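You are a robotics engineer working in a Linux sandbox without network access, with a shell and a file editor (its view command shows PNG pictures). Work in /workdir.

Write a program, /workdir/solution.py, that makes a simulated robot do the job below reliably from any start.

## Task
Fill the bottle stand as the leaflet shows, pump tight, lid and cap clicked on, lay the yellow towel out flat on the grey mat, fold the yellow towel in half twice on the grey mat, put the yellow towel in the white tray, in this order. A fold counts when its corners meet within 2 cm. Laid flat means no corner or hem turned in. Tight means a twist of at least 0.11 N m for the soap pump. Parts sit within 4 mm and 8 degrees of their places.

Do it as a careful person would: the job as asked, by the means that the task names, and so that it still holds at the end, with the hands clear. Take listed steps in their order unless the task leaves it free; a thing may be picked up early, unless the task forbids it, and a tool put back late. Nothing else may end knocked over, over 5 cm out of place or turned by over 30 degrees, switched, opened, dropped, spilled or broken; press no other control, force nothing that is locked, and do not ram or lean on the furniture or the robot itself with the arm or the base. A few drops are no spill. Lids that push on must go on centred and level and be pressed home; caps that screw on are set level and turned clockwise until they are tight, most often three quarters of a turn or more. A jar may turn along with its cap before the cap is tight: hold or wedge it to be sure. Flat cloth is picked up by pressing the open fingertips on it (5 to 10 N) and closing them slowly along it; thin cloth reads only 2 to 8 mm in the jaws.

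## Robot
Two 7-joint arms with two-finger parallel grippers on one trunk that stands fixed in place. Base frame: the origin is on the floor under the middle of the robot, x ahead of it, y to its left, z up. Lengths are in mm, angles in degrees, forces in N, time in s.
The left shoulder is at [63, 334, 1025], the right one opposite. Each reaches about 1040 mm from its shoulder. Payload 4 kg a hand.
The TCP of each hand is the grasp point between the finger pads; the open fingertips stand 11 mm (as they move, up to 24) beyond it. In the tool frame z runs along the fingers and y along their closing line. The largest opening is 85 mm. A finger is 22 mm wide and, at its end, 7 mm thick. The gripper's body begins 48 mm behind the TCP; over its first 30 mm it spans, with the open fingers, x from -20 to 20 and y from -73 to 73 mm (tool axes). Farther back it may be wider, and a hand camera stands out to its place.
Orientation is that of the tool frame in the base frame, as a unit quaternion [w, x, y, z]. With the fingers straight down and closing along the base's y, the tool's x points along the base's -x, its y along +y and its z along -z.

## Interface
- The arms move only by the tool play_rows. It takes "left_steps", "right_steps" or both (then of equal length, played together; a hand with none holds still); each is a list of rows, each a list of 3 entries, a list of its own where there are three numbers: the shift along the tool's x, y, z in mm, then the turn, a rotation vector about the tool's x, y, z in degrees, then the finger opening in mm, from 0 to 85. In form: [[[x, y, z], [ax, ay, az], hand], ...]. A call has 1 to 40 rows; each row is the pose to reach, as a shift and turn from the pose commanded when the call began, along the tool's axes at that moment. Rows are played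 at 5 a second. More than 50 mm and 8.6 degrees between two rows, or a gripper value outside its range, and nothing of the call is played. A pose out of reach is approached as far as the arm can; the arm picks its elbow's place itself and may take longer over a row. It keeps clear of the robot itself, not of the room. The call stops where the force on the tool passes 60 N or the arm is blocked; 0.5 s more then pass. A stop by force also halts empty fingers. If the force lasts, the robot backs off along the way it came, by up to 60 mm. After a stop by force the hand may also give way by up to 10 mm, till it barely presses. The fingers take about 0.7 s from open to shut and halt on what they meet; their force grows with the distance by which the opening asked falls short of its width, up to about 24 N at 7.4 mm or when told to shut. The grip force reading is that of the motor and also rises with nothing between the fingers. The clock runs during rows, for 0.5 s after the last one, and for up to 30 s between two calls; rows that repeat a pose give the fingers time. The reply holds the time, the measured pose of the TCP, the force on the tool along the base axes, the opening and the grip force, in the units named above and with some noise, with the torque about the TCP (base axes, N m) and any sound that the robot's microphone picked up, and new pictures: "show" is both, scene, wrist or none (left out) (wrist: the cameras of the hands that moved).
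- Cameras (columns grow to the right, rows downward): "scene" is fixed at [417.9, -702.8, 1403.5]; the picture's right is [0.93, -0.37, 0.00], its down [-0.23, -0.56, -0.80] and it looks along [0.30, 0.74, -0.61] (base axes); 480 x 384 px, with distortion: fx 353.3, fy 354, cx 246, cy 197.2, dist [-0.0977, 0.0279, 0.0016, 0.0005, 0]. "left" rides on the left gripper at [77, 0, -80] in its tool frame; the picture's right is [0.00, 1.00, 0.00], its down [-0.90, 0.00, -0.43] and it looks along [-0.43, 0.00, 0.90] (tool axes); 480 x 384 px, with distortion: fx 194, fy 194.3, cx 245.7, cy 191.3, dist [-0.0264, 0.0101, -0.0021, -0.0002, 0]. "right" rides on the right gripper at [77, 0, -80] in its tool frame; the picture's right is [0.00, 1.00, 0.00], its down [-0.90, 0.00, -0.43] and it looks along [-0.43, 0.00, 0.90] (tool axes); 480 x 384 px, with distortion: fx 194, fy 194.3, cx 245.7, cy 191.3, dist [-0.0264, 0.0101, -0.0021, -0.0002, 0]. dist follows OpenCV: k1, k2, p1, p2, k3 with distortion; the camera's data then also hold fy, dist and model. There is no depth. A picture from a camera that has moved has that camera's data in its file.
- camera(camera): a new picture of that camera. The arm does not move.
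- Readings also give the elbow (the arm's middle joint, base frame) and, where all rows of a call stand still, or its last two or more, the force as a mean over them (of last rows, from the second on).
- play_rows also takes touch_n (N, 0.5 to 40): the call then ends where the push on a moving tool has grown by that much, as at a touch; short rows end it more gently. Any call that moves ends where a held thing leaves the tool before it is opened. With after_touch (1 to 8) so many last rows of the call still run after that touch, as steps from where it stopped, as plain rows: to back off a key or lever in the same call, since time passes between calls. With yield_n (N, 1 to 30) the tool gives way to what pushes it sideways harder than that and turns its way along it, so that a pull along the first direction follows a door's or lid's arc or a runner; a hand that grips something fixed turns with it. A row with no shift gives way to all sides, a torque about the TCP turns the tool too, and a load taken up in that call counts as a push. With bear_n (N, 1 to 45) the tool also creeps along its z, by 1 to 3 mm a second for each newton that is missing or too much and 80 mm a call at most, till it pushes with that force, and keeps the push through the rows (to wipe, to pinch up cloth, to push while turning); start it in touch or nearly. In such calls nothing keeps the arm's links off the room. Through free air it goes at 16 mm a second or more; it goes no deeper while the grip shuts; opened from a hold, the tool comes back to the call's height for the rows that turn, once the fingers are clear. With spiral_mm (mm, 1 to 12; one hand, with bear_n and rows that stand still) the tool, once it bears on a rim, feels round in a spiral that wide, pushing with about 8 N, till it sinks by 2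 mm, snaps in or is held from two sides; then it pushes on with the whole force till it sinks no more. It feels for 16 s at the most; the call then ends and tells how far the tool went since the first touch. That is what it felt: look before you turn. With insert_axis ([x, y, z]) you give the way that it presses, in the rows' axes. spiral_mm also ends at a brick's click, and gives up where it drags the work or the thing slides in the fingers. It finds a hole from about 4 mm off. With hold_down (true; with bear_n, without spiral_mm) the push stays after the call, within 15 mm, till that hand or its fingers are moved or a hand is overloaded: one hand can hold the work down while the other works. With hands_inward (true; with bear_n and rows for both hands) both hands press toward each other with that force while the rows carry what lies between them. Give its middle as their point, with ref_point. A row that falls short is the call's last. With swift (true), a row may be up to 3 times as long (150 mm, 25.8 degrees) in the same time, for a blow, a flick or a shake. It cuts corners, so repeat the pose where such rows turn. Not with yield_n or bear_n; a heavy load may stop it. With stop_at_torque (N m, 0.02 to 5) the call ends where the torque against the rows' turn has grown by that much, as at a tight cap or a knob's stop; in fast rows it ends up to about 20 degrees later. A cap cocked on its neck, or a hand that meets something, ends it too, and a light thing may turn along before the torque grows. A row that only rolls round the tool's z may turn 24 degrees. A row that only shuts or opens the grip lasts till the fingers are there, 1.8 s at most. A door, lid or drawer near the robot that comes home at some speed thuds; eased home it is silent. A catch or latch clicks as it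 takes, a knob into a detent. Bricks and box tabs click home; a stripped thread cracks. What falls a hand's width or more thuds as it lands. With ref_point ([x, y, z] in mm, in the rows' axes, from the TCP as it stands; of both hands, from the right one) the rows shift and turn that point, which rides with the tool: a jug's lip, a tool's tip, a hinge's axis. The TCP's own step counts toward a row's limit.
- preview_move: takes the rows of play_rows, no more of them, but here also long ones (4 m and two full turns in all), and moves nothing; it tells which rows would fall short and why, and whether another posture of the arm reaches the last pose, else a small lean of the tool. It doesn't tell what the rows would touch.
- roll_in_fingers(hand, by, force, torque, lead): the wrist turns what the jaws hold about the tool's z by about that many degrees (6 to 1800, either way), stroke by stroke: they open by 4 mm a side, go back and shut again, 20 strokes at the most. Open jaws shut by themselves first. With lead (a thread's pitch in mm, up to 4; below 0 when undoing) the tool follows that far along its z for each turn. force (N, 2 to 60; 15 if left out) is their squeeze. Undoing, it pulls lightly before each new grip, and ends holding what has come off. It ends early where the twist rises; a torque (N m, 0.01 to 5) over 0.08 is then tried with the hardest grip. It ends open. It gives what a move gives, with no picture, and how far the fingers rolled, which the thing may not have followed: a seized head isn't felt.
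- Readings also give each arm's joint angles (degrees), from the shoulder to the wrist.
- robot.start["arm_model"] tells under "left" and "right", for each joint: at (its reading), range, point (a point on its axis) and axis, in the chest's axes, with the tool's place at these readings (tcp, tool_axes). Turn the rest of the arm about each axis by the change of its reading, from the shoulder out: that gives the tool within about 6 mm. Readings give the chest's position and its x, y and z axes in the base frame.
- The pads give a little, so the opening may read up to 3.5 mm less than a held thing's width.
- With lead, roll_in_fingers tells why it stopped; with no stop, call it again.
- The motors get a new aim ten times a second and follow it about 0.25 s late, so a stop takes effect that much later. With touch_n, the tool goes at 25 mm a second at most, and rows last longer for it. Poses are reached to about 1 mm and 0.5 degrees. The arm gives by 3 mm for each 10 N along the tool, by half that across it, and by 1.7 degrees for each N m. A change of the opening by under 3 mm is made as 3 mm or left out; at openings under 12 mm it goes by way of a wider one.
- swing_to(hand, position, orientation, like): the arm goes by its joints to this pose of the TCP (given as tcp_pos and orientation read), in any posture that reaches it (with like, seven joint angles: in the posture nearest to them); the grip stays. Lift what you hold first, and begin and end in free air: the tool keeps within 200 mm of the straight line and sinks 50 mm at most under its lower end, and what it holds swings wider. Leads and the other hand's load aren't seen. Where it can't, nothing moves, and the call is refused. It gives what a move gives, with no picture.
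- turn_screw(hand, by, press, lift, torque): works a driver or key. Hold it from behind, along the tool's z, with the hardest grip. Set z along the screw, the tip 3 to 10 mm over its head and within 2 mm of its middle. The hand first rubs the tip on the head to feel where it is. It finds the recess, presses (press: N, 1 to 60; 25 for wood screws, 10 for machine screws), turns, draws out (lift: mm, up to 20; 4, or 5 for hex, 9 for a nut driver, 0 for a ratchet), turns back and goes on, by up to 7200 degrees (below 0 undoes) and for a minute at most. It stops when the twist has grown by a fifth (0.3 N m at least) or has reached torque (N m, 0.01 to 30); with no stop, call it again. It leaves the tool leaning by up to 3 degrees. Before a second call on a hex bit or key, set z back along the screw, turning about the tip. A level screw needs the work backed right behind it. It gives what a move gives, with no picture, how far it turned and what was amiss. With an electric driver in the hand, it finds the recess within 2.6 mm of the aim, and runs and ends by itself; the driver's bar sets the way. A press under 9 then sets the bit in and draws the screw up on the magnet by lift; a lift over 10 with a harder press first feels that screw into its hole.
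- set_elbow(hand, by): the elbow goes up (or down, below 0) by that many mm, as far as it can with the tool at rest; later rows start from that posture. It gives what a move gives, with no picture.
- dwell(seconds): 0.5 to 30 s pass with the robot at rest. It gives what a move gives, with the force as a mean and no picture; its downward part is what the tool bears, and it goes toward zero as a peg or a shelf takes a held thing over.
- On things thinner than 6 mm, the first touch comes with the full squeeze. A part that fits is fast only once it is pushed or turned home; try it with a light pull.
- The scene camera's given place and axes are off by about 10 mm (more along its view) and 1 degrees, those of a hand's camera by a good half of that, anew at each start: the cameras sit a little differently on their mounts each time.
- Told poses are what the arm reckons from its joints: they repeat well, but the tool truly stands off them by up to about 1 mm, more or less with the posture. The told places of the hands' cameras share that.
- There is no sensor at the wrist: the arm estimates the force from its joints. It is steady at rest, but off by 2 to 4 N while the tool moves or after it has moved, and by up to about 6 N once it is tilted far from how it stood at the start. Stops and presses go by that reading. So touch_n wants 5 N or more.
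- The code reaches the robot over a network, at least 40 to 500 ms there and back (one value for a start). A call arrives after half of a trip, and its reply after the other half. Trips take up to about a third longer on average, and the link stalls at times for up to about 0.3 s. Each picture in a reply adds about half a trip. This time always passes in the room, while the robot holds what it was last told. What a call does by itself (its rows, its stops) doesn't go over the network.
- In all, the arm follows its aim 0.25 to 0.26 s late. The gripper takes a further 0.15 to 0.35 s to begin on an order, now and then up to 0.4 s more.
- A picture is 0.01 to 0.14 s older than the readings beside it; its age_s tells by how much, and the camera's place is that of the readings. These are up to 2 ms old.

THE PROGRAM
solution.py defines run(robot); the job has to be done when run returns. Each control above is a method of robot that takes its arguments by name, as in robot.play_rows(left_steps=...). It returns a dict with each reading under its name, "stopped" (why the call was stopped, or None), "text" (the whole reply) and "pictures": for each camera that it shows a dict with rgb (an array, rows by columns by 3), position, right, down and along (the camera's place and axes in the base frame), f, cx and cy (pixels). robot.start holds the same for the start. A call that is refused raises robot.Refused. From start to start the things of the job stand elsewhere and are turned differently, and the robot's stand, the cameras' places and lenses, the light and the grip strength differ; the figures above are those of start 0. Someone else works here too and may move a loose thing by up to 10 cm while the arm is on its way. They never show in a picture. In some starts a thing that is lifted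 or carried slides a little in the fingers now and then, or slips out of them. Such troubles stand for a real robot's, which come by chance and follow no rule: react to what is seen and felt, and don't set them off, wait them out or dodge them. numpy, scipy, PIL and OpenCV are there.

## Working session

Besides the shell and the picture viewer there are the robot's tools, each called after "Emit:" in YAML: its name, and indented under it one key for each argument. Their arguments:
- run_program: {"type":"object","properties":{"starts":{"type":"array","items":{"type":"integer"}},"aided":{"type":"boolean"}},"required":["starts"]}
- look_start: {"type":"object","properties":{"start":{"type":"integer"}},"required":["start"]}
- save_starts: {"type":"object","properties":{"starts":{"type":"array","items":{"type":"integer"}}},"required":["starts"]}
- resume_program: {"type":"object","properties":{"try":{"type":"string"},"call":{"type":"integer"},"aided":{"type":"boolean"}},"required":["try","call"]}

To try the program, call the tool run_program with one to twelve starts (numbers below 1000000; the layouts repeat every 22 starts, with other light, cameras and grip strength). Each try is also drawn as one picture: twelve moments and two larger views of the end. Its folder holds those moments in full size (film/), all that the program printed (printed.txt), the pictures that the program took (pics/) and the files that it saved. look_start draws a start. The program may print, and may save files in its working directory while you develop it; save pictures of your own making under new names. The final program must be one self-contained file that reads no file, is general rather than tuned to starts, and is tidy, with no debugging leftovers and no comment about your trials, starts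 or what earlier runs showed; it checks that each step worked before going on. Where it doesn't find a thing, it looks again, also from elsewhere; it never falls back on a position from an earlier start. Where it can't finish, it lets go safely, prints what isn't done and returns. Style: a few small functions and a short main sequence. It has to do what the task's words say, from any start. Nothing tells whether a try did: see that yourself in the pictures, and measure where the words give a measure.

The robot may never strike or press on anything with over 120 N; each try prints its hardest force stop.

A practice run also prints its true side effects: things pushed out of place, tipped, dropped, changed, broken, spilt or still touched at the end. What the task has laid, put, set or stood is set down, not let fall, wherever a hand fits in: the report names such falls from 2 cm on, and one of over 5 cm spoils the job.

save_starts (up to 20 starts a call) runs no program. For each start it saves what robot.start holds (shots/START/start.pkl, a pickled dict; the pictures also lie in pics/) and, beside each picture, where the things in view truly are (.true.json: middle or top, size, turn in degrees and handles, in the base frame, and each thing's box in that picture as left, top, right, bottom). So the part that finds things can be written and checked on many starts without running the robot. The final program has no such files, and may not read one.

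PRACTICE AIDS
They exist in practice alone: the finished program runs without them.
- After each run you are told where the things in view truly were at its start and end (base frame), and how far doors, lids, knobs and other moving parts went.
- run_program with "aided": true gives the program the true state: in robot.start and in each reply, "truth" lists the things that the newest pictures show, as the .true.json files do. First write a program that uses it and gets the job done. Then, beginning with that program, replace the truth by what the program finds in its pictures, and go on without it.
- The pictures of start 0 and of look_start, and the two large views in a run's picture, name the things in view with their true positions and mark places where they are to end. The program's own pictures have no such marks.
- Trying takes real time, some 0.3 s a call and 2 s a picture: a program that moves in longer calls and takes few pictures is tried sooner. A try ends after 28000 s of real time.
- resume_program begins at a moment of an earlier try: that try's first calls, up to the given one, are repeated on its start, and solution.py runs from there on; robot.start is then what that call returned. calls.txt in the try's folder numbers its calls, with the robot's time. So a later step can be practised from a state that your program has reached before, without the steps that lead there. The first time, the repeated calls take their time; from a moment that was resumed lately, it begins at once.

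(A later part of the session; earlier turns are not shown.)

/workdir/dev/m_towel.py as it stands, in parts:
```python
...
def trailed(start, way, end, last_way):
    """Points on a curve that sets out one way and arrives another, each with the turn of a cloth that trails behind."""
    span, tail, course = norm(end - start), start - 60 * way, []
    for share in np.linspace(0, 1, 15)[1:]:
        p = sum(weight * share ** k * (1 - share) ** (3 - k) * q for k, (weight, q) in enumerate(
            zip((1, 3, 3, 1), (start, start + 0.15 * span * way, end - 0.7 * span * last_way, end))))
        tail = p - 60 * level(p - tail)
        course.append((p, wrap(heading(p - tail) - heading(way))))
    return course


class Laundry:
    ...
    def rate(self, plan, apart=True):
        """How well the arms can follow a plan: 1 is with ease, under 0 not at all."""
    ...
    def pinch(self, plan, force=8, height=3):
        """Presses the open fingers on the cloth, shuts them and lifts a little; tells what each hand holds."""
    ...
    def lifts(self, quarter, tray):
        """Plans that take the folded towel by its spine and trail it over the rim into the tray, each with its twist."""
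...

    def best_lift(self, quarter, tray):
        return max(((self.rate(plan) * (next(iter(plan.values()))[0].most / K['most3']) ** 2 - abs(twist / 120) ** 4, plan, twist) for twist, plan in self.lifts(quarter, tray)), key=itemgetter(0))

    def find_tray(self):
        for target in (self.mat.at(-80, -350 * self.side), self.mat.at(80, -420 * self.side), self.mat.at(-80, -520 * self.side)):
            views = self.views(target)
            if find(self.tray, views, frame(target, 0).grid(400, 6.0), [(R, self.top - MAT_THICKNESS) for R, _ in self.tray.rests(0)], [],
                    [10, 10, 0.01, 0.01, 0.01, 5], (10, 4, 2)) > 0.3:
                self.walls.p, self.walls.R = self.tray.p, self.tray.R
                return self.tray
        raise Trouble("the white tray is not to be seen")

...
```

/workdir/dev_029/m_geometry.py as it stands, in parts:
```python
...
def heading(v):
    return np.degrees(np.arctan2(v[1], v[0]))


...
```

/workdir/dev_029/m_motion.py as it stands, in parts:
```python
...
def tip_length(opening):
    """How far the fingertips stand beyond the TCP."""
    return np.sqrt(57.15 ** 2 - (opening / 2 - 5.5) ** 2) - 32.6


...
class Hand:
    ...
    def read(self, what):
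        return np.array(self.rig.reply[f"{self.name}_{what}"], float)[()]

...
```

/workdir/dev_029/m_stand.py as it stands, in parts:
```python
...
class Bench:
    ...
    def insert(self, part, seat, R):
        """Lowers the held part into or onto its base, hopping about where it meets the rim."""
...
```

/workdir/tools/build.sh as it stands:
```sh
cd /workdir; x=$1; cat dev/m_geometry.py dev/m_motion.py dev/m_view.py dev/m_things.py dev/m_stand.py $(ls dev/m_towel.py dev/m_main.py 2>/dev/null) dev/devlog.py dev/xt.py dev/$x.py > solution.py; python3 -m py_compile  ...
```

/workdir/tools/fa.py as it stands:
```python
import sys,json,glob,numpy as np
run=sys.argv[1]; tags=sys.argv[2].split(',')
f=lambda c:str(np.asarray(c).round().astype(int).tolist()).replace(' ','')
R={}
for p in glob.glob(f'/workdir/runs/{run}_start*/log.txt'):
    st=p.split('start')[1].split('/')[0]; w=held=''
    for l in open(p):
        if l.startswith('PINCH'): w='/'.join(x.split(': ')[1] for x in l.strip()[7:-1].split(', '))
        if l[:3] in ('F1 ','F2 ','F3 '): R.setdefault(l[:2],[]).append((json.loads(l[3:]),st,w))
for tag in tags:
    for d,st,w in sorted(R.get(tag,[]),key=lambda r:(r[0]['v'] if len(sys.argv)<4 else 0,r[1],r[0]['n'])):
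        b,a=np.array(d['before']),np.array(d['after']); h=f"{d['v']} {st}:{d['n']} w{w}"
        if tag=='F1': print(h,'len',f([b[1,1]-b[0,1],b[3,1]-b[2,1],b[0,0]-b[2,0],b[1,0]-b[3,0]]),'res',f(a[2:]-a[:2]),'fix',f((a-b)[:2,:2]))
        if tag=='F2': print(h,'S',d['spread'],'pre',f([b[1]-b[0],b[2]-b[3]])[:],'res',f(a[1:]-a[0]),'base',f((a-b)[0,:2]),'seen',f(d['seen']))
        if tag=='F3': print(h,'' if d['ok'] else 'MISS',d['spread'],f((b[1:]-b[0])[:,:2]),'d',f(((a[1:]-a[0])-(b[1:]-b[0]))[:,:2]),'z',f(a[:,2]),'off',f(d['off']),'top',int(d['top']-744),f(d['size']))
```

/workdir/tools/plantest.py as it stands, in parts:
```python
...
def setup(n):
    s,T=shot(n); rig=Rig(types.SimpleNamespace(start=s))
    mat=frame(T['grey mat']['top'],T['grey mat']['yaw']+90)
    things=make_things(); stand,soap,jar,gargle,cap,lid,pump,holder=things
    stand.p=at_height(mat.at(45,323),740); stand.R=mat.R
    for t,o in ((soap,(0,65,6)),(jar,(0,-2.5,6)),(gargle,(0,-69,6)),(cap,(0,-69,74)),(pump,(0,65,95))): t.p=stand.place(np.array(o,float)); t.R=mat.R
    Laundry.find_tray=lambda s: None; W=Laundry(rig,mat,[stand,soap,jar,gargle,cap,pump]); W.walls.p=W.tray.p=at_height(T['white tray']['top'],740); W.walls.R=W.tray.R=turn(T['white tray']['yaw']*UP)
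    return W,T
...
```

```bash
cd /workdir; cat > tools/pt2.py <<'E'
import sys; sys.path.insert(0,'/workdir/tools')
from plantest import *
for n,q in ((0,[[846.0, 236.0], [700.0, 236.0], [700.0, 80.0], [846.0, 80.0]]),(18,[[277.0, -504.0], [388.0, -394.0], [491.0, -497.0], [380.0, -607.0]])):
    W,T=setup(n); q=np.c_[q,[750]*4]
    for tw,plan in W.lifts(q,W.tray):
        (h,(p,w)),=plan.items()
        print(n,h.name,round(W.rate(plan),3),round(tw),p.most,'az',round(heading(p.axes[:,0])),'tiltx',round(np.degrees(np.arcsin(p.axes[2,0]))),[(round(np.degrees(np.arcsin(R[2,0]))),round(np.degrees(np.arcsin(R[2,1])))) for _,R in w[::3]+w[-1:]])
    print([(p+tip_length(0)*R[:,2]).round().tolist() for p,R in w])
E
python3 tools/pt2.py
```

```text
0 left -29.889 -4 30 az -155 tiltx 52 [(-17, 23), (-10, 29), (-4, 30), (-16, 25), (-33, 0), (-36, -15)]
0 left -29.889 -4 20 az -155 tiltx 52 [(-13, 15), (-8, 19), (-4, 20), (-12, 17), (-28, -3), (-31, -16)]
0 left 0.239 -4 30 az -5 tiltx 15 [(17, -23), (10, -29), (4, -30), (16, -25), (33, 0), (36, 15)]
0 left 0.257 -4 20 az -5 tiltx 15 [(13, -15), (8, -19), (4, -20), (12, -17), (28, 3), (31, 16)]
0 right -1.188 -4 30 az 176 tiltx -11 [(-7, 34), (0, 30), (0, 30), (0, 30), (0, 30), (0, 30)]
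0 right -1.257 -4 20 az 176 tiltx -11 [(-10, 26), (0, 20), (0, 20), (0, 20), (0, 20), (0, 20)]
0 right 0.152 -4 30 az -4 tiltx 11 [(7, -34), (0, -30), (0, -30), (0, -30), (0, -30), (0, -30)]
0 right 0.189 -4 20 az -4 tiltx 11 [(10, -26), (0, -20), (0, -20), (0, -20), (0, -20), (0, -20)]
[[771.0, 97.0, 771.0], [764.0, 83.0, 776.0], [755.0, 67.0, 783.0], [743.0, 50.0, 787.0], [728.0, 32.0, 787.0], [713.0, 10.0, 787.0], [697.0, -14.0, 787.0], [682.0, -43.0, 787.0], [667.0, -76.0, 787.0], [655.0, -114.0, 787.0], [644.0, -158.0, 787.0], [637.0, -208.0, 787.0], [634.0, -266.0, 787.0], [635.0, -331.0, 751.0]]
18 left -21.941 -95 30 az -110 tiltx 52 [(18, -25), (1, -28), (-30, -19), (-46, -7), (-46, -7), (-44, -9)]
18 left -21.941 -95 20 az -110 tiltx 52 [(18, -34), (1, -38), (-30, -27), (-46, -14), (-46, -14), (-44, -16)]
18 left -40.701 -95 30 az 20 tiltx 52 [(-18, 25), (-1, 28), (30, 19), (46, 7), (46, 7), (44, 9)]
18 left -40.701 -95 20 az 20 tiltx 52 [(-18, 34), (-1, 38), (30, 27), (46, 14), (46, 14), (44, 16)]
18 right 0.152 -95 30 az -135 tiltx 0 [(0, 30), (0, 30), (0, 30), (0, 30), (0, 30), (0, 30)]
18 right 0.32 -95 20 az -135 tiltx 0 [(0, 20), (0, 20), (0, 20), (0, 20), (0, 20), (0, 20)]
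18 right 0.152 -95 30 az 45 tiltx 0 [(0, -30), (0, -30), (0, -30), (0, -30), (0, -30), (0, -30)]
18 right 0.32 -95 20 az 45 tiltx 0 [(0, -20), (0, -20), (0, -20), (0, -20), (0, -20), (0, -20)]
[[418.0, -537.0, 767.0], [419.0, -545.0, 770.0], [416.0, -553.0, 772.0], [408.0, -561.0, 776.0], [396.0, -571.0, 781.0], [380.0, -582.0, 787.0], [361.0, -594.0, 787.0], [338.0, -608.0, 787.0], [312.0, -625.0, 787.0], [283.0, -644.0, 787.0], [252.0, -666.0, 787.0], [218.0, -691.0, 787.0], [182.0, -720.0, 781.0], [144.0, -753.0, 751.0]]
```

```bash
cd /workdir; python3 - <<'E'
s=open('dev/m_towel.py').read()
s=s.replace("start + 0.15 * span * way, end - 0.7 * span * last_way","start + 0.25 * span * way, end - 0.55 * span * last_way")
a=s.index('    def best_lift('); b=s.index('    def find_tray(')
s=s[:a]+'''    def best_lift(self, quarter, tray):
        def worth(plan, twist):
            (pinch, way), = plan.values()
            rate, slant = self.rate(plan), min(np.sign(pinch.axes[2, 1]) * R[2, 1] for R in (pinch.axes, way[-1][1]))
            return (rate if rate < 0.03 else 0.1 * rate + 0.5 * slant) - abs(twist / 150) ** 4

        return max(((worth(plan, twist), plan, twist) for twist, plan in self.lifts(quarter, tray)), key=itemgetter(0))

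'''+s[b:]
s=s.replace("slant = self.rate(plan), min(np.sign(pinch.axes[2, 1]) * R[2, 1] for R in (pinch.axes, way[-1][1]))","slant = self.rate(plan), min(np.sign(pinch.axes[2, 1]) * R[2, 1] for _, R in (way[0], way[-1]))")
open('dev/m_towel.py','w').write(s)
E
sh tools/build.sh x19; python3 tools/plantest.py | grep -v '  w '
```

```text
1871 solution.py
START 0 [ 632. -280.  740.] -87.0
    PLAN fold 0.3360000000000001 2.1573825092978924 [('left', 92, 0, 0, 8), ('right', 92, 0, 0, 16)]
       [('left', [811.0, 230.0, 787.0], 8), ('right', [808.0, -52.0, 787.0], 16)]
    PLAN fold 0.2751983260435242 90.0 [('left', -4, 29, 30, 31)]
       [('left', [771.0, 196.0, 794.0], 31)]
    3.5 s [[846.0, 236.0], [700.0, 236.0], [700.0, 80.0], [846.0, 80.0]]
    PLAN tray 0.26519268486093195 0.15194840493823164 right -4 22 30 -6 [633.0, -344.0, 772.0]
       [('right', [633.0, -344.0, 772.0], 30)]
[[712.0, -210.0], [567.0, -195.0], [552.0, -350.0], [697.0, -365.0]]
START 18 [ 182. -719.  740.] -138.0
    PLAN fold 0.03685321212332074 -137.0192071510484 [('left', -47, 12, 0, 29), ('right', -47, 0, 0, 0)]
       [('left', [305.0, -482.0, 788.0], 29), ('right', [488.0, -670.0, 787.0], 0)]
    PLAN fold 0.3668667956450169 135.00000000000003 [('right', -135, 8, 30, 0)]
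       [('right', [361.0, -486.0, 793.0], 0)]
    3.5 s [[277.0, -504.0], [388.0, -394.0], [491.0, -497.0], [380.0, -607.0]]
    PLAN tray 0.08513541282209564 0.15194840493823164 right -135 18 30 -98 [134.0, -761.0, 772.0]
       [('right', [134.0, -761.0, 772.0], 30)]
[[193.0, -613.0], [287.0, -737.0], [171.0, -825.0], [77.0, -701.0]]
START 5 [ 626. -435.  740.] -91.0
    PLAN fold 0.336 2.1573825092978924 [('left', -88, 0, 0, 16), ('right', 92, 0, 0, 10)]
       [('left', [808.0, 52.0, 787.0], 16), ('right', [810.0, -231.0, 787.0], 10)]
    PLAN fold 0.31867908799463146 90.0 [('right', 0, 8, 30, 20)]
       [('right', [766.0, 13.0, 795.0], 20)]
    3.7 s [[846.0, 56.0], [700.0, 56.0], [700.0, -100.0], [846.0, -100.0]]
    PLAN tray 0.2651788431143106 0.1519484049382314 right -1 19 30 -9 [623.0, -498.0, 772.0]
       [('right', [623.0, -498.0, 772.0], 30)]
[[711.0, -370.0], [567.0, -346.0], [541.0, -500.0], [685.0, -524.0]]
```

Emit:
run_program:
  starts: [3,10,13,18,21,5,8,16,25,32,35,54]
  aided: true

```text
start 3: the program ran to its end; ended at 255 s after 142 calls; force stops 0; side effects: none; picture: runs/030_start3/film.png
truly, at the start (base frame, mm): soap bottle middle [681.0, 643.0, 791.0], turned 97.0 degrees; freshener jar middle [547.0, 464.0, 767.0], turned 97.0 degrees; gargle bottle middle [639.0, 309.0, 784.0], turned -121.0 degrees; soap pump middle [632.0, 415.0, 752.0], turned -64.0 degrees; vented lid middle [557.0, 321.0, 749.0], turned -113.0 degrees; dosing cap middle [671.0, 530.0, 752.0], turned 136.0 degrees; yellow towel middle [937.0, -196.0, 757.0], its own corners [[906.0, -217.0, 743.0], [943.0, -298.0, 744.0], [1008.0, -88.0, 743.0], [791.0, -118.0, 744.0]], 40% lying open; grey mat top [715.0, 90.0, 744.0], turned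 -90.0 degrees; white tray top [637.0, -268.0, 744.0], turned -94.0 degrees; pump holder middle [658.0, 411.0, 791.0], turned -93.0 degrees; white tray middle [637.0, -268.0, 752.0], turned -94.0 degrees; bottle stand middle [760.0, 413.0, 753.0], turned -90.0 degrees
truly, at the end (base frame, mm): soap bottle middle [681.0, 643.0, 791.0], turned 97.0 degrees; freshener jar middle [547.0, 464.0, 767.0], turned 97.0 degrees; gargle bottle middle [639.0, 309.0, 784.0], turned -121.0 degrees; soap pump middle [632.0, 415.0, 752.0], turned -64.0 degrees; vented lid middle [557.0, 321.0, 749.0], turned -113.0 degrees; dosing cap middle [671.0, 530.0, 752.0], turned 136.0 degrees; yellow towel middle [761.0, 166.0, 756.0], its own corners [[817.0, 253.0, 763.0], [829.0, 225.0, 768.0], [828.0, 245.0, 747.0], [827.0, 255.0, 757.0]], 27% lying open; grey mat top [715.0, 90.0, 744.0], turned -90.0 degrees; white tray top [637.0, -268.0, 744.0], turned -94.0 degrees; pump holder middle [658.0, 411.0, 791.0], turned -93.0 degrees; bottle stand middle [760.0, 413.0, 753.0], turned -90.0 degrees; white tray middle [637.0, -268.0, 752.0], turned -94.0 degrees

start 10: the program ran to its end; ended at 363 s after 182 calls; force stops 0; side effects: none; picture: runs/030_start10/film.png
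truly, at the start (base frame, mm): soap bottle middle [694.0, 632.0, 791.0], turned -168.0 degrees; freshener jar middle [594.0, 623.0, 767.0], turned -23.0 degrees; gargle bottle middle [660.0, 328.0, 784.0], turned -90.0 degrees; soap pump middle [653.0, 480.0, 752.0], turned 164.0 degrees; vented lid middle [560.0, 431.0, 749.0], turned -89.0 degrees; dosing cap middle [572.0, 360.0, 752.0], turned 174.0 degrees; yellow towel middle [917.0, -198.0, 759.0], its own corners [[884.0, -223.0, 743.0], [926.0, -299.0, 743.0], [996.0, -85.0, 745.0], [785.0, -95.0, 749.0]], 37% lying open; grey mat top [715.0, 90.0, 744.0], turned -90.0 degrees; white tray top [645.0, -245.0, 744.0], turned -90.0 degrees; white tray middle [645.0, -245.0, 752.0], turned -90.0 degrees; pump holder middle [652.0, 395.0, 791.0], turned -86.0 degrees
truly, at the end (base frame, mm): soap bottle middle [694.0, 632.0, 791.0], turned -168.0 degrees; freshener jar middle [594.0, 623.0, 767.0], turned -23.0 degrees; gargle bottle middle [660.0, 328.0, 784.0], turned -90.0 degrees; soap pump middle [653.0, 480.0, 752.0], turned 164.0 degrees; vented lid middle [560.0, 431.0, 749.0], turned -89.0 degrees; dosing cap middle [572.0, 360.0, 752.0], turned 174.0 degrees; yellow towel middle [782.0, 76.0, 755.0], its own corners [[833.0, -73.0, 765.0], [853.0, -80.0, 747.0], [813.0, 228.0, 774.0], [807.0, 237.0, 787.0]], 42% lying open; grey mat top [715.0, 90.0, 744.0], turned -90.0 degrees; white tray top [645.0, -245.0, 744.0], turned -90.0 degrees; white tray middle [645.0, -245.0, 752.0], turned -90.0 degrees; pump holder middle [652.0, 395.0, 791.0], turned -86.0 degrees; bottle stand middle [760.0, 413.0, 753.0], turned -90.0 degrees

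start 13: the program ran to its end; ended at 268 s after 127 calls; force stops 0; side effects: none; picture: runs/030_start13/film.png
truly, at the start (base frame, mm): soap bottle middle [733.0, 566.0, 791.0], turned 163.0 degrees; freshener jar middle [637.0, 527.0, 767.0], turned -73.0 degrees; gargle bottle middle [529.0, 321.0, 784.0], turned -83.0 degrees; soap pump middle [633.0, 380.0, 752.0], turned 160.0 degrees; vented lid middle [535.0, 403.0, 749.0], turned -63.0 degrees; dosing cap middle [544.0, 491.0, 752.0], turned -68.0 degrees; yellow towel middle [917.0, -174.0, 758.0], its own corners [[895.0, -190.0, 743.0], [928.0, -275.0, 745.0], [980.0, -52.0, 745.0], [783.0, -84.0, 747.0]], 37% lying open; grey mat top [715.0, 90.0, 744.0], turned -90.0 degrees; white tray top [634.0, -249.0, 744.0], turned -87.0 degrees; white tray middle [634.0, -249.0, 752.0], turned -87.0 degrees; pump holder middle [672.0, 355.0, 791.0], turned -96.0 degrees
truly, at the end (base frame, mm): soap bottle middle [733.0, 566.0, 791.0], turned 163.0 degrees; freshener jar middle [637.0, 527.0, 767.0], turned -73.0 degrees; gargle bottle middle [529.0, 321.0, 784.0], turned -83.0 degrees; soap pump middle [633.0, 380.0, 752.0], turned 160.0 degrees; vented lid middle [535.0, 403.0, 749.0], turned -63.0 degrees; dosing cap middle [544.0, 491.0, 752.0], turned -68.0 degrees; yellow towel middle [620.0, -234.0, 756.0], its own corners [[681.0, -155.0, 760.0], [683.0, -174.0, 766.0], [677.0, -138.0, 749.0], [674.0, -138.0, 757.0]], 27% lying open; grey mat top [715.0, 90.0, 744.0], turned -90.0 degrees; white tray top [633.0, -250.0, 744.0], turned -87.0 degrees; white tray middle [633.0, -250.0, 752.0], turned -87.0 degrees; pump holder middle [672.0, 355.0, 791.0], turned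 -96.0 degrees

start 18: the program ran to its end; ended at 352 s after 151 calls; force stops 0; side effects: none; picture: runs/030_start18/film.png
truly, at the start (base frame, mm): soap bottle middle [870.0, -208.0, 791.0], turned 21.0 degrees; freshener jar middle [721.0, -88.0, 767.0], turned 125.0 degrees; gargle bottle middle [628.0, -300.0, 784.0], turned -141.0 degrees; soap pump middle [662.0, -124.0, 752.0], turned -132.0 degrees; vented lid middle [548.0, -178.0, 749.0], turned -21.0 degrees; dosing cap middle [583.0, -250.0, 752.0], turned -177.0 degrees; yellow towel middle [468.0, -842.0, 758.0], its own corners [[424.0, -835.0, 743.0], [402.0, -918.0, 743.0], [593.0, -803.0, 743.0], [414.0, -684.0, 749.0]], 41% lying open; grey mat top [499.0, -513.0, 744.0], turned -135.0 degrees; white tray top [182.0, -719.0, 744.0], turned -138.0 degrees; pump holder middle [679.0, -192.0, 791.0], turned -140.0 degrees; white tray middle [182.0, -719.0, 752.0], turned -138.0 degrees
truly, at the end (base frame, mm): soap bottle middle [870.0, -208.0, 791.0], turned 21.0 degrees; freshener jar middle [721.0, -88.0, 767.0], turned 125.0 degrees; gargle bottle middle [628.0, -300.0, 784.0], turned -141.0 degrees; soap pump middle [662.0, -124.0, 752.0], turned -132.0 degrees; vented lid middle [548.0, -178.0, 749.0], turned -21.0 degrees; dosing cap middle [583.0, -250.0, 752.0], turned -177.0 degrees; yellow towel middle [371.0, -518.0, 756.0], its own corners [[267.0, -521.0, 748.0], [277.0, -524.0, 769.0], [267.0, -513.0, 759.0], [262.0, -515.0, 753.0]], 26% lying open; grey mat top [499.0, -513.0, 744.0], turned -135.0 degrees; white tray top [182.0, -719.0, 744.0], turned -138.0 degrees; white tray middle [182.0, -719.0, 752.0], turned -138.0 degrees

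start 21: the program ran to its end; ended at 242 s after 118 calls; force stops 0; side effects: none; picture: runs/030_start21/film.png
truly, at the start (base frame, mm): soap bottle middle [703.0, -115.0, 791.0], turned 159.0 degrees; freshener jar middle [627.0, -170.0, 767.0], turned -114.0 degrees; gargle bottle middle [905.0, -186.0, 784.0], turned -131.0 degrees; soap pump middle [739.0, -181.0, 752.0], turned 41.0 degrees; vented lid middle [635.0, -296.0, 749.0], turned -168.0 degrees; dosing cap middle [577.0, -244.0, 752.0], turned 150.0 degrees; yellow towel middle [436.0, -889.0, 759.0], its own corners [[386.0, -865.0, 743.0], [368.0, -952.0, 743.0], [582.0, -913.0, 745.0], [446.0, -743.0, 743.0]], 36% lying open; grey mat top [499.0, -513.0, 744.0], turned -135.0 degrees; white tray top [197.0, -708.0, 744.0], turned -137.0 degrees
truly, at the end (base frame, mm): soap bottle middle [703.0, -115.0, 791.0], turned 159.0 degrees; freshener jar middle [627.0, -170.0, 767.0], turned -114.0 degrees; gargle bottle middle [905.0, -186.0, 784.0], turned -131.0 degrees; soap pump middle [739.0, -181.0, 752.0], turned 41.0 degrees; vented lid middle [635.0, -296.0, 749.0], turned -168.0 degrees; dosing cap middle [577.0, -244.0, 752.0], turned 150.0 degrees; yellow towel middle [200.0, -706.0, 757.0], its own corners [[202.0, -597.0, 747.0], [225.0, -617.0, 768.0], [222.0, -615.0, 760.0], [228.0, -605.0, 752.0]], 28% lying open; grey mat top [499.0, -513.0, 744.0], turned -135.0 degrees; white tray top [196.0, -709.0, 744.0], turned -137.0 degrees; white tray middle [196.0, -709.0, 752.0], turned -137.0 degrees

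start 5: the program ran to its end; ended at 285 s after 137 calls; force stops 0; side effects: none; picture: runs/030_start5/film.png
truly, at the start (base frame, mm): soap bottle middle [637.0, 380.0, 791.0], turned 61.0 degrees; freshener jar middle [591.0, 291.0, 767.0], turned -81.0 degrees; gargle bottle middle [621.0, 130.0, 784.0], turned -76.0 degrees; soap pump middle [508.0, 372.0, 752.0], turned 103.0 degrees; vented lid middle [541.0, 189.0, 749.0], turned -83.0 degrees; dosing cap middle [539.0, 113.0, 752.0], turned -142.0 degrees; yellow towel middle [944.0, -442.0, 759.0], its own corners [[912.0, -443.0, 743.0], [939.0, -536.0, 743.0], [1068.0, -354.0, 744.0], [847.0, -320.0, 744.0]], 39% lying open; grey mat top [715.0, -110.0, 744.0], turned -90.0 degrees; white tray top [626.0, -435.0, 744.0], turned -91.0 degrees; pump holder middle [655.0, 210.0, 791.0], turned -90.0 degrees; white tray middle [626.0, -435.0, 752.0], turned -91.0 degrees; bottle stand middle [760.0, 213.0, 753.0], turned -90.0 degrees
truly, at the end (base frame, mm): soap bottle middle [637.0, 380.0, 791.0], turned 61.0 degrees; freshener jar middle [591.0, 291.0, 767.0], turned -81.0 degrees; gargle bottle middle [621.0, 130.0, 784.0], turned -76.0 degrees; soap pump middle [508.0, 372.0, 752.0], turned 103.0 degrees; vented lid middle [541.0, 189.0, 749.0], turned -83.0 degrees; dosing cap middle [539.0, 113.0, 752.0], turned -142.0 degrees; yellow towel middle [787.0, -25.0, 757.0], its own corners [[863.0, 58.0, 755.0], [853.0, 45.0, 766.0], [853.0, 43.0, 747.0], [852.0, 54.0, 752.0]], 28% lying open; grey mat top [715.0, -110.0, 744.0], turned -90.0 degrees; white tray top [626.0, -435.0, 744.0], turned -91.0 degrees; pump holder middle [655.0, 210.0, 791.0], turned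 -90.0 degrees; leaflet middle [1008.0, 96.0, 873.0], turned -75.0 degrees; bottle stand middle [760.0, 213.0, 753.0], turned -90.0 degrees; white tray middle [626.0, -435.0, 752.0], turned -91.0 degrees

start 8: the program ran to its end; ended at 346 s after 130 calls; force stops 0; side effects: none; picture: runs/030_start8/film.png
truly, at the start (base frame, mm): soap bottle middle [655.0, 498.0, 791.0], turned -90.0 degrees; freshener jar middle [569.0, 585.0, 767.0], turned -96.0 degrees; gargle bottle middle [630.0, 341.0, 784.0], turned -102.0 degrees; soap pump middle [487.0, 556.0, 752.0], turned 155.0 degrees; vented lid middle [567.0, 498.0, 749.0], turned -141.0 degrees; dosing cap middle [536.0, 361.0, 752.0], turned -123.0 degrees; yellow towel middle [943.0, -196.0, 760.0], its own corners [[909.0, -218.0, 743.0], [985.0, -288.0, 743.0], [978.0, -51.0, 744.0], [808.0, -168.0, 743.0]], 35% lying open; grey mat top [715.0, 90.0, 744.0], turned -90.0 degrees; white tray top [637.0, -283.0, 744.0], turned -88.0 degrees; white tray middle [637.0, -283.0, 752.0], turned -88.0 degrees
truly, at the end (base frame, mm): soap bottle middle [655.0, 498.0, 791.0], turned -90.0 degrees; freshener jar middle [569.0, 585.0, 767.0], turned -96.0 degrees; gargle bottle middle [630.0, 341.0, 784.0], turned -102.0 degrees; soap pump middle [487.0, 556.0, 752.0], turned 155.0 degrees; vented lid middle [567.0, 498.0, 749.0], turned -141.0 degrees; dosing cap middle [536.0, 361.0, 752.0], turned -123.0 degrees; yellow towel middle [676.0, 29.0, 749.0], its own corners [[597.0, -3.0, 747.0], [788.0, -73.0, 747.0], [838.0, 158.0, 755.0], [553.0, 201.0, 747.0]], 85% lying open; grey mat top [715.0, 90.0, 744.0], turned -90.0 degrees; white tray top [637.0, -283.0, 744.0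], turned -88.0 degrees; white tray middle [637.0, -283.0, 752.0], turned -88.0 degrees; pump holder middle [655.0, 410.0, 791.0], turned -90.0 degrees

start 16: the program ran to its end; ended at 344 s after 177 calls; force stops 0; side effects: none; picture: runs/030_start16/film.png
truly, at the start (base frame, mm): soap bottle middle [646.0, 610.0, 791.0], turned -53.0 degrees; freshener jar middle [560.0, 464.0, 767.0], turned -85.0 degrees; gargle bottle middle [682.0, 491.0, 784.0], turned -82.0 degrees; soap pump middle [649.0, 333.0, 759.0], turned 47.0 degrees; vented lid middle [544.0, 585.0, 749.0], turned -47.0 degrees; dosing cap middle [534.0, 382.0, 752.0], turned -116.0 degrees; yellow towel middle [901.0, -219.0, 758.0], its own corners [[878.0, -246.0, 743.0], [927.0, -320.0, 744.0], [959.0, -92.0, 745.0], [749.0, -146.0, 744.0]], 36% lying open; grey mat top [715.0, 90.0, 744.0], turned -90.0 degrees; white tray top [625.0, -278.0, 744.0], turned -89.0 degrees; pump holder middle [655.0, 410.0, 791.0], turned -90.0 degrees; bottle stand middle [760.0, 413.0, 753.0], turned -90.0 degrees; white tray middle [625.0, -278.0, 752.0], turned -89.0 degrees
truly, at the end (base frame, mm): soap bottle middle [646.0, 610.0, 791.0], turned -53.0 degrees; freshener jar middle [560.0, 464.0, 767.0], turned -85.0 degrees; gargle bottle middle [682.0, 491.0, 784.0], turned -82.0 degrees; soap pump middle [649.0, 333.0, 759.0], turned 47.0 degrees; vented lid middle [544.0, 585.0, 749.0], turned -47.0 degrees; dosing cap middle [534.0, 382.0, 752.0], turned -116.0 degrees; yellow towel middle [786.0, 153.0, 756.0], its own corners [[863.0, 224.0, 752.0], [866.0, 220.0, 758.0], [863.0, 207.0, 765.0], [861.0, 221.0, 747.0]], 27% lying open; grey mat top [715.0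, 90.0, 744.0], turned -90.0 degrees; white tray top [625.0, -278.0, 744.0], turned -89.0 degrees; pump holder middle [655.0, 410.0, 791.0], turned -90.0 degrees; bottle stand middle [760.0, 413.0, 753.0], turned -90.0 degrees; white tray middle [625.0, -278.0, 752.0], turned -89.0 degrees

start 25: the program ran to its end; ended at 362 s after 195 calls; force stops 0; side effects: none; picture: runs/030_start25/film.png
truly, at the start (base frame, mm): soap bottle middle [681.0, 643.0, 791.0], turned 97.0 degrees; freshener jar middle [547.0, 464.0, 767.0], turned 97.0 degrees; gargle bottle middle [639.0, 309.0, 784.0], turned -121.0 degrees; soap pump middle [632.0, 415.0, 752.0], turned -64.0 degrees; vented lid middle [557.0, 321.0, 749.0], turned -113.0 degrees; dosing cap middle [671.0, 530.0, 752.0], turned 136.0 degrees; yellow towel middle [937.0, -196.0, 757.0], its own corners [[906.0, -217.0, 743.0], [943.0, -298.0, 744.0], [1008.0, -88.0, 743.0], [791.0, -118.0, 744.0]], 40% lying open; grey mat top [715.0, 90.0, 744.0], turned -90.0 degrees; white tray top [637.0, -268.0, 744.0], turned -94.0 degrees; white tray middle [637.0, -268.0, 752.0], turned -94.0 degrees; pump holder middle [658.0, 411.0, 791.0], turned -93.0 degrees; bottle stand middle [760.0, 413.0, 753.0], turned -90.0 degrees
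truly, at the end (base frame, mm): soap bottle middle [681.0, 643.0, 791.0], turned 97.0 degrees; freshener jar middle [547.0, 464.0, 767.0], turned 97.0 degrees; gargle bottle middle [639.0, 309.0, 784.0], turned -121.0 degrees; soap pump middle [632.0, 415.0, 752.0], turned -64.0 degrees; vented lid middle [557.0, 321.0, 749.0], turned -113.0 degrees; dosing cap middle [671.0, 530.0, 752.0], turned 136.0 degrees; yellow towel middle [819.0, 149.0, 757.0], its own corners [[878.0, 212.0, 773.0], [899.0, 233.0, 756.0], [891.0, 228.0, 753.0], [887.0, 216.0, 747.0]], 28% lying open; grey mat top [715.0, 90.0, 744.0], turned -90.0 degrees; white tray top [637.0, -268.0, 744.0], turned -94.0 degrees; pump holder middle [658.0, 411.0, 791.0], turned -93.0 degrees; bottle stand middle [760.0, 413.0, 753.0], turned -90.0 degrees; white tray middle [637.0, -268.0, 752.0], turned -94.0 degrees; leaflet middle [1058.0, 380.0, 873.0], turned -91.0 degrees

start 32: the program ran to its end; ended at 441 s after 232 calls; force stops 0; side effects: none; picture: runs/030_start32/film.png
truly, at the start (base frame, mm): soap bottle middle [694.0, 632.0, 791.0], turned -168.0 degrees; freshener jar middle [594.0, 623.0, 767.0], turned -23.0 degrees; gargle bottle middle [660.0, 328.0, 784.0], turned -90.0 degrees; soap pump middle [653.0, 480.0, 752.0], turned 164.0 degrees; vented lid middle [560.0, 431.0, 749.0], turned -89.0 degrees; dosing cap middle [572.0, 360.0, 752.0], turned 174.0 degrees; yellow towel middle [917.0, -198.0, 759.0], its own corners [[884.0, -223.0, 743.0], [926.0, -299.0, 743.0], [996.0, -85.0, 745.0], [785.0, -95.0, 749.0]], 37% lying open; grey mat top [715.0, 90.0, 744.0], turned -90.0 degrees; white tray top [645.0, -245.0, 744.0], turned -90.0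 degrees; white tray middle [645.0, -245.0, 752.0], turned -90.0 degrees; pump holder middle [652.0, 395.0, 791.0], turned -86.0 degrees; bottle stand middle [760.0, 413.0, 753.0], turned -90.0 degrees
truly, at the end (base frame, mm): soap bottle middle [694.0, 632.0, 791.0], turned -168.0 degrees; freshener jar middle [594.0, 623.0, 767.0], turned -23.0 degrees; gargle bottle middle [660.0, 328.0, 784.0], turned -90.0 degrees; soap pump middle [653.0, 480.0, 752.0], turned 164.0 degrees; vented lid middle [560.0, 431.0, 749.0], turned -89.0 degrees; dosing cap middle [572.0, 360.0, 752.0], turned 174.0 degrees; yellow towel middle [795.0, 180.0, 757.0], its own corners [[855.0, 258.0, 768.0], [862.0, 266.0, 758.0], [860.0, 260.0, 752.0], [854.0, 249.0, 747.0]], 27% lying open; grey mat top [715.0, 90.0, 744.0], turned -90.0 degrees; white tray top [645.0, -245.0, 744.0], turned -90.0 degrees; pump holder middle [652.0, 395.0, 791.0], turned -86.0 degrees; bottle stand middle [760.0, 413.0, 753.0], turned -90.0 degrees; white tray middle [645.0, -245.0, 752.0], turned -90.0 degrees

start 35: the program ran to its end; ended at 237 s after 124 calls; force stops 0; side effects: none; picture: runs/030_start35/film.png
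truly, at the start (base frame, mm): soap bottle middle [732.0, 566.0, 791.0], turned 163.0 degrees; freshener jar middle [636.0, 527.0, 767.0], turned -73.0 degrees; gargle bottle middle [529.0, 321.0, 784.0], turned -83.0 degrees; soap pump middle [633.0, 380.0, 752.0], turned 160.0 degrees; vented lid middle [535.0, 403.0, 749.0], turned -63.0 degrees; dosing cap middle [544.0, 491.0, 752.0], turned -68.0 degrees; yellow towel middle [917.0, -173.0, 758.0], its own corners [[895.0, -190.0, 743.0], [928.0, -275.0, 745.0], [980.0, -51.0, 745.0], [783.0, -84.0, 747.0]], 37% lying open; grey mat top [715.0, 90.0, 744.0], turned -90.0 degrees; white tray top [634.0, -249.0, 744.0], turned -87.0 degrees; pump holder middle [672.0, 355.0, 791.0], turned -96.0 degrees; white tray middle [634.0, -249.0, 752.0], turned -87.0 degrees
truly, at the end (base frame, mm): soap bottle middle [732.0, 566.0, 791.0], turned 163.0 degrees; freshener jar middle [636.0, 527.0, 767.0], turned -73.0 degrees; gargle bottle middle [529.0, 321.0, 784.0], turned -83.0 degrees; soap pump middle [633.0, 380.0, 752.0], turned 160.0 degrees; vented lid middle [535.0, 403.0, 749.0], turned -63.0 degrees; dosing cap middle [544.0, 491.0, 752.0], turned -68.0 degrees; yellow towel middle [759.0, 173.0, 756.0], its own corners [[824.0, 250.0, 761.0], [825.0, 239.0, 766.0], [832.0, 247.0, 749.0], [825.0, 263.0, 752.0]], 27% lying open; grey mat top [715.0, 90.0, 744.0], turned -90.0 degrees; white tray top [634.0, -249.0, 744.0], turned -87.0 degrees; pump holder middle [672.0, 355.0, 791.0], turned -96.0 degrees; bottle stand middle [760.0, 413.0, 753.0], turned -90.0 degrees; white tray middle [634.0, -249.0, 752.0], turned -87.0 degrees

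start 54: the program ran to its end; ended at 276 s after 125 calls; force stops 0; side effects: none; picture: runs/030_start54/film.png
truly, at the start (base frame, mm): soap bottle middle [695.0, 632.0, 791.0], turned -168.0 degrees; freshener jar middle [594.0, 623.0, 767.0], turned -24.0 degrees; gargle bottle middle [660.0, 328.0, 784.0], turned -90.0 degrees; soap pump middle [653.0, 480.0, 752.0], turned 164.0 degrees; vented lid middle [560.0, 431.0, 749.0], turned -89.0 degrees; dosing cap middle [572.0, 360.0, 752.0], turned 174.0 degrees; yellow towel middle [917.0, -198.0, 759.0], its own corners [[883.0, -223.0, 743.0], [926.0, -299.0, 743.0], [996.0, -85.0, 745.0], [785.0, -95.0, 749.0]], 37% lying open; grey mat top [715.0, 90.0, 744.0], turned -90.0 degrees; white tray top [645.0, -245.0, 744.0], turned -90.0 degrees; white tray middle [645.0, -245.0, 752.0], turned -90.0 degrees
truly, at the end (base frame, mm): soap bottle middle [695.0, 632.0, 791.0], turned -168.0 degrees; freshener jar middle [594.0, 623.0, 767.0], turned -24.0 degrees; gargle bottle middle [660.0, 328.0, 784.0], turned -90.0 degrees; soap pump middle [653.0, 480.0, 752.0], turned 164.0 degrees; vented lid middle [560.0, 431.0, 749.0], turned -89.0 degrees; dosing cap middle [572.0, 360.0, 752.0], turned 174.0 degrees; yellow towel middle [634.0, -231.0, 756.0], its own corners [[693.0, -159.0, 761.0], [702.0, -180.0, 766.0], [703.0, -142.0, 750.0], [700.0, -142.0, 757.0]], 28% lying open; grey mat top [715.0, 90.0, 744.0], turned -90.0 degrees; white tray top [644.0, -251.0, 744.0], turned -90.0 degrees; white tray middle [644.0, -251.0, 752.0], turned -90.0 degrees; pump holder middle [652.0, 395.0, 791.0], turned -86.0 degrees
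```

```bash
cd /workdir; python3 tools/fa.py 030 F1,F2,F3; grep -h -E "TROUBLE|Traceback|Error" runs/030_*/log.txt | cut -c1-170 | sort | uniq -c
```

```text
A 13:76 w4.9/4.3 len [310,307,284,287] res [[4,11,18],[-7,16,11]] fix [[1,1],[2,-1]]
A 25:77 w3.9/4.5 len [312,305,290,290] res [[-6,10,22],[-6,13,15]] fix [[2,1],[2,-1]]
A 5:93 w4.3/4.9 len [317,312,290,289] res [[14,13,12],[-2,11,9]] fix [[0,0],[3,-1]]
A 54:76 w4.3/5.0 len [310,309,288,291] res [[-2,10,16],[-4,15,9]] fix [[1,1],[4,-1]]
B 18:116 w5.5/5.5 len [284,298,309,310] res [[6,10,7],[0,8,10]] fix [[0,0],[6,4]]
B 25:175 w3.9/4.8 len [306,314,286,293] res [[25,13,11],[3,12,11]] fix [[1,-1],[2,0]]
B 3:77 w3.8/3.8 len [312,300,288,292] res [[3,9,17],[-2,12,15]] fix [[0,0],[0,0]]
B 32:76 w4.0/4.4 len [309,308,288,293] res [[14,14,12],[-1,13,12]] fix [[2,0],[0,0]]
C 10:76 w4.4/4.8 len [310,307,287,293] res [[-3,8,16],[-4,14,10]] fix [[1,0],[3,-2]]
C 16:95 w3.8/3.8 len [297,290,308,300] res [[3,13,11],[2,4,6]] fix [[0,0],[16,-2]]
C 21:62 w2.3/5.9 len [289,290,311,306] res [[3,19,10],[-15,18,4]] fix [[0,0],[0,0]]
C 32:195 w4.4/2.5 len [319,311,295,288] res [[14,15,5],[3,11,14]] fix [[6,5],[6,-3]]
C 35:76 w4.4/4.4 len [308,312,286,294] res [[4,11,15],[-8,16,10]] fix [[0,1],[3,-1]]
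C 13:96 w6.8 S 16 pre [[16,-5,11],[10,4,18]] res [[15,-4,3],[12,-2,11],[3,-4,18]] base [0,0] seen [[-3,3],[-8,-144],[-163,-148],[-170,0]]
C 16:147 w8.4 S 12 pre [[3,2,5],[10,4,13]] res [[3,2,5],[-1,5,11],[-9,1,18]] base [-3,0] seen [[-5,1],[-10,-155],[-156,-152],[-157,7]]
C 18:136 w7.2 S 17 pre [[7,0,10],[10,7,7]] res [[8,-1,5],[6,-5,11],[-9,-4,21]] base [-1,1] seen [[1,-1],[-5,-153],[-151,-156],[-152,-2]]
C 21:82 w7.0 S 29 pre [[19,-12,4],[19,5,10]] res [[19,-13,3],[16,-19,11],[20,-21,19]] base [0,1] seen [[-1,16],[-8,-155],[-153,-147],[-155,13]]
C 25:195 w7.3 S 29 pre [[12,3,11],[13,25,11]] res [[12,4,6],[17,12,9],[-4,-9,26]] base [1,0] seen [[10,10],[-1,-147],[-156,-149],[-164,2]]
C 3:112 w8.0 S 25 pre [[12,-3,14],[7,3,13]] res [[10,-1,10],[9,-11,16],[-15,-1,21]] base [-2,1] seen [[-3,8],[-11,-143],[-167,-146],[-174,4]]
C 32:232 w6.8 S 18 pre [[10,5,13],[11,16,7]] res [[11,7,5],[16,10,11],[9,2,21]] base [-1,0] seen [[4,7],[-4,-142],[-152,-149],[-158,5]]
C 35:94 w6.8 S 17 pre [[17,-6,10],[11,5,15]] res [[16,-4,2],[8,-9,10],[1,-14,16]] base [0,0] seen [[0,-1],[-8,-141],[-159,-148],[-169,3]]
C 5:111 w7.6 S 18 pre [[11,-1,9],[12,14,12]] res [[11,-1,5],[16,11,8],[5,-2,19]] base [-3,0] seen [[5,13],[8,-147],[-152,-146],[-165,3]]
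C 54:94 w7.3 S 19 pre [[16,-3,9],[10,-1,16]] res [[16,-2,5],[17,-11,9],[6,-5,18]] base [-3,1] seen [[0,5],[-10,-143],[-162,-145],[-170,3]]
P 16:162 w6.3 MISS [12, 14] [[3,2],[-1,5],[-9,0]] d [[0,0],[0,0],[-2,2]] z [3,8,14,21] off [-100,0] top 30 [155,157,145,159]
P 16:177 w6.3 MISS [14, 17] [[3,2],[-1,5],[-11,2]] d [[0,0],[0,0],[-3,1]] z [3,8,14,21] off [168,428] top 31 [155,158,146,159]
P 3:127 w4.5 MISS [25, 29] [[10,-1],[8,-11],[-15,-1]] d [[0,1],[1,0],[-4,1]] z [3,13,19,24] off [-101,2] top 46 [174,150,155,148]
P 3:142 w3.8 MISS [29, 30] [[10,0],[9,-11],[-19,0]] d [[0,-1],[0,0],[-1,0]] z [3,13,19,24] off [94,443] top 44 [177,151,153,146]
P 5:124 w7.9 MISS [18, 18] [[11,-1],[16,10],[5,-2]] d [[0,0],[-1,0],[-2,1]] z [3,8,11,23] off [-93,-1] top 39 [170,159,158,145]
P 5:137 w8.5 MISS [18, 18] [[11,-1],[15,10],[3,-1]] d [[0,0],[0,0],[-1,1]] z [3,8,11,22] off [156,412] top 39 [172,159,158,148]
Q 18:151 w7.9 MISS [17, 17] [[8,-1],[6,-5],[-9,-4]] d [[0,0],[0,-1],[0,-1]] z [4,9,15,25] off [-99,-2] top 34 [156,156,149,151]
Q 35:109 w8.0 MISS [17, 22] [[16,-5],[8,-9],[1,-14]] d [[0,-1],[-4,1],[-6,5]] z [6,8,17,23] off [-100,1] top 35 [171,146,151,148]
Q 35:124 w8.0 MISS [22, 24] [[16,-6],[4,-8],[-5,-9]] d [[0,0],[-1,0],[-3,2]] z [5,8,17,22] off [151,414] top 35 [171,146,150,147]
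R 13:112 w9.7  [16, 27] [[16,-4],[12,-3],[4,-5]] d [[0,-1],[-11,-2],[-16,-1]] z [5,8,16,22] off [-14,-16] top 36 [166,145,157,145]
R 13:127 w11.9  [27, 37] [[16,-5],[1,-5],[-12,-6]] d [[-16,2],[-18,10],[-24,14]] z [5,13,16,22] off [-13,16] top 38 [151,138,136,138]
R 21:96 w12.1  [29, 25] [[19,-13],[16,-18],[21,-21]] d [[2,-1],[-3,-1],[-6,0]] z [3,6,16,23] off [-3,-6] top 33 [157,174,142,157]
R 21:115 w13.3  [25, 30] [[21,-14],[13,-19],[15,-21]] d [[-3,-7],[-6,-7],[-6,-8]] z [3,8,16,24] off [3,0] top 33 [141,169,137,163]
R 54:110 w11.9  [19, 30] [[15,-1],[16,-10],[6,-4]] d [[0,-2],[-14,0],[-21,0]] z [6,14,17,23] off [-17,-12] top 35 [170,148,150,144]
R 54:125 w10.6  [30, 38] [[15,-3],[2,-10],[-15,-4]] d [[-15,0],[-19,0],[-23,2]] z [6,13,17,22] off [-12,14] top 36 [146,153,146,130]
      1 TROUBLE a move stopped: stopped in row 15 (left hand): the held thing left the tool; the commanded pose is now the measured one
     22 TROUBLE the fingers missed a layer of the towel
      2 TROUBLE the fingers missed the towel
```

```bash
cd /workdir; for s in 16 13 35 54; do echo == $s; grep -E "^(PHASE|SHUT|PINCH|PLAN|HELD|TROUBLE)" runs/030_start$s/log.txt | tail -n 16 | cut -c1-150; done; cat tools/vm.py | head -30; ls runs/030_start13/ runs/030_start13/film; grep '^F3' runs/030_start13/log.txt
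```

```text
== 16
PHASE carried 140
PHASE opened 142
PLAN tray 0.28 0.28 right -7 24 30 0 [778.0, -19.0, 772.0]
SHUT 13.98 -30.23 6.3
PINCH {'right': 6.3}
PHASE pinched 153
PHASE carried 154
PHASE opened 156
TROUBLE the fingers missed a layer of the towel
PLAN tray 0.27 0.15 right -7 24 30 -5 [624.0, -349.0, 772.0]
SHUT 12.82 -30.26 6.3
PINCH {'right': 6.3}
PHASE pinched 168
PHASE carried 169
PHASE opened 171
TROUBLE the fingers missed a layer of the towel
== 13
PHASE carried 89
PHASE opened 91
PLAN tray 0.3 0.26 right 1 25 30 0 [773.0, 30.0, 772.0]
SHUT 10.73 -30.52 10.5
PINCH {'right': 9.7}
PHASE pinched 102
HELD {'right': (10.0, [2.8, 2.9, 5.1])}
PHASE carried 104
PHASE opened 106
PLAN tray 0.26 0.12 right 12 19 30 -24 [635.0, -300.0, 772.0]
SHUT 9.35 -30.62 12.4
PINCH {'right': 11.9}
PHASE pinched 118
HELD {'right': (11.6, [1.5, 4.0, 4.1])}
PHASE carried 120
PHASE opened 122
== 35
PHASE carried 87
PHASE opened 89
PLAN tray 0.3 0.27 right 0 24 30 0 [769.0, 9.0, 772.0]
SHUT 9.78 -30.08 9.6
PINCH {'right': 8.0}
PHASE pinched 100
PHASE carried 101
PHASE opened 103
TROUBLE the fingers missed a layer of the towel
PLAN tray 0.27 0.15 right -1 24 30 -10 [635.0, -312.0, 771.0]
SHUT 10.39 -30.28 8.0
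PINCH {'right': 8.0}
PHASE pinched 115
PHASE carried 116
PHASE opened 118
TROUBLE the fingers missed a layer of the towel
== 54
PHASE carried 87
PHASE opened 89
PLAN tray 0.3 0.26 right 2 22 30 0 [774.0, 12.0, 772.0]
SHUT 10.43 -30.11 13.5
PINCH {'right': 11.9}
PHASE pinched 100
HELD {'right': (9.6, [0.6, 2.3, 4.8])}
PHASE carried 102
PHASE opened 104
PLAN tray 0.28 0.28 right 9 19 30 -23 [643.0, -297.0, 772.0]
SHUT 10.33 -30.54 11.6
PINCH {'right': 10.6}
PHASE pinched 116
HELD {'right': (11.2, [-0.6, 3.8, 7.0])}
PHASE carried 118
PHASE opened 120
import sys,cv2,numpy as np,pickle,glob
# usage: vm.py out cols scale files(.pkl)...
out,cols,sc=sys.argv[1],int(sys.argv[2]),float(sys.argv[3]); ims=[]
for f in sys.argv[4:]:
    if f.endswith('.pkl'): im=np.ascontiguousarray(pickle.load(open(f,'rb'))['pic']['rgb'][...,::-1])
    else: im=cv2.imread(f)
    im=cv2.resize(im,None,fx=sc,fy=sc,interpolation=cv2.INTER_CUBIC if sc>1 else cv2.INTER_AREA)
    p=f.split('/'); cv2.putText(im,(p[1].split('start')[-1]+':' if p[0]=='runs' else '')+p[-1][:-4],(3,12),0,0.45,(0,255,255),1)
    ims.append(im)
H=max(i.shape[0] for i in ims); W=max(i.shape[1] for i in ims)
ims=[cv2.copyMakeBorder(i,0,H-i.shape[0],0,W-i.shape[1],0) for i in ims]
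while len(ims)%cols: ims.append(np.zeros_like(ims[0]))
cv2.imwrite(out,np.vstack([np.hstack(ims[r:r+cols]) for r in range(0,len(ims),cols)]))
runs/030_start13/:
calls.txt
film
film.png
log.txt
pics
printed.txt
solution.py
v

runs/030_start13/film:
00_0s.png
01_24s.png
02_41s.png
03_55s.png
04_74s.png
05_94s.png
06_118s.png
07_141s.png
08_172s.png
09_193s.png
10_231s.png
11_268s.png
F3 {"n": 112, "t": 236.4, "v": "R", "ok": true, "spread": [16, 27], "before": [[0, 0, 4], [16, -4, 7], [12, -3, 15], [4, -5, 22]], "pinched": [[0, 0, 4], [16, -5, 7], [10, -3, 15], [-1, -4, 22]], "off": [-14.0, -16.0], "there": 1, "top": 780.0, "size": [166.0, 145.0, 157.0, 145.0], "quad": [[801.0, 197.0, 758.0], [663.0, 153.0, 758.0], [704.0, 1.0, 758.0], [845.0, 37.0, 758.0]], "order_": [2, 3, 0, 1], "pics": [], "after": [[0, 0, 5], [16, -5, 8], [1, -5, 16], [-12, -6, 22]], "carried": [[-2, 0, 5], [14, -5, 8], [0, -5, 16], [-12, -6, 22]], "opened": [[0, 0, 5], [16, -5, 8], [1, -5, 16], [-12, -5, 22]]}
F3 {"n": 127, "t": 267.3, "v": "R", "ok": true, "spread": [27, 37], "before": [[0, 0, 5], [16, -5, 8], [1, -5, 16], [-12, -6, 22]], "pinched": [[6, -4, 5], [22, -9, 8], [7, -8, 16], [-8, -11, 22]], "off": [-13.0, 16.0], "there": 0, "top": 782.0, "size": [151.0, 138.0, 136.0, 138.0], "quad": [[693.0, -167.0, 758.0], [555.0, -158.0, 758.0], [548.0, -295.0, 758.0], [684.0, -317.0, 758.0]], "order_": [2, 3, 0, 1], "pics": [], "after": [[0, 0, 5], [0, -3, 13], [-17, 5, 16], [-36, 8, 22]], "carried": [[-1, 1, 5], [1, -3, 15], [-19, 5, 17], [-37, 8, 22]], "opened": [[0, 0, 5], [0, -3, 13], [-17, 5, 16], [-36, 8, 22]]}
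```

```bash
cd /workdir; python3 tools/vm.py viz/a.png 3 1 runs/030_start13/v/{102,106,118}_*.pkl runs/030_start16/v/153_*.pkl runs/030_start54/v/100_*.pkl runs/030_start21/v/1{05,06,07}_*.pkl 2>&1 | tail -1; ls runs/030_start21/v | tail -8; cat tools/zoom.py | head -20
```

```text
FileNotFoundError: [Errno 2] No such file or directory: 'runs/030_start21/v/106_*.pkl'
091_right.pkl
094_right.pkl
096_right.pkl
101_right.pkl
103_right.pkl
105_right.pkl
108_right.pkl
115_right.pkl
import sys,pickle,cv2,numpy as np
# zoom.py out cols half size RUN start:pic ...   crops round the towel's true centre
out,cols,half,size,run=sys.argv[1],int(sys.argv[2]),float(sys.argv[3]),int(sys.argv[4]),sys.argv[5]
import glob
tiles=[]
for a in sys.argv[6:]:
    s,n=a.split(':'); f=glob.glob(f'runs/{run}_start{s}/v/{int(n):03d}_*.pkl')[0]
    d=pickle.load(open(f,'rb')); p=d['pic']; t=[t for t in d['truth'] if 'towel' in t['name']]
    c=np.array(t[0]['centre'] if t else (715,90,750.)); A=np.array([p[k] for k in ('right','down','along')])
    l=A@(c-np.array(p['position'])); px=np.array([p['cx'],p['cy']])+p['f']*l[:2]/l[2]; h=half/l[2]*p['f']
    M=np.array([[size/2/h,0,size/2-px[0]*size/2/h],[0,size/2/h,size*0.375-px[1]*size/2/h]])
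    im=cv2.warpAffine(np.ascontiguousarray(p['rgb'][...,::-1]),M,(size,size*3//4),flags=cv2.INTER_CUBIC)
    cv2.putText(im,a,(4,14),0,0.5,(0,0,255),1); tiles.append(im)
while len(tiles)%cols: tiles.append(np.zeros_like(tiles[0]))
cv2.imwrite(out,np.vstack([np.hstack(tiles[i:i+cols]) for i in range(0,len(tiles),cols)]))
```

```bash
cd /workdir; python3 tools/zoom.py viz/a.png 3 130 500 030 13:96 13:102 13:106 13:111 16:153 54:100 21:101 21:105 13:126
```

```text
Traceback (most recent call last):
  File "/workdir/tools/zoom.py", line 7, in <module>
    s,n=a.split(':'); f=glob.glob(f'runs/{run}_start{s}/v/{int(n):03d}_*.pkl')[0]
                        ~~~~~~~~~~~~~~~~~~~~~~~~~~~~~~~~~~~~~~~~~~~~~~~~~~~~~~^^^
IndexError: list index out of range
```

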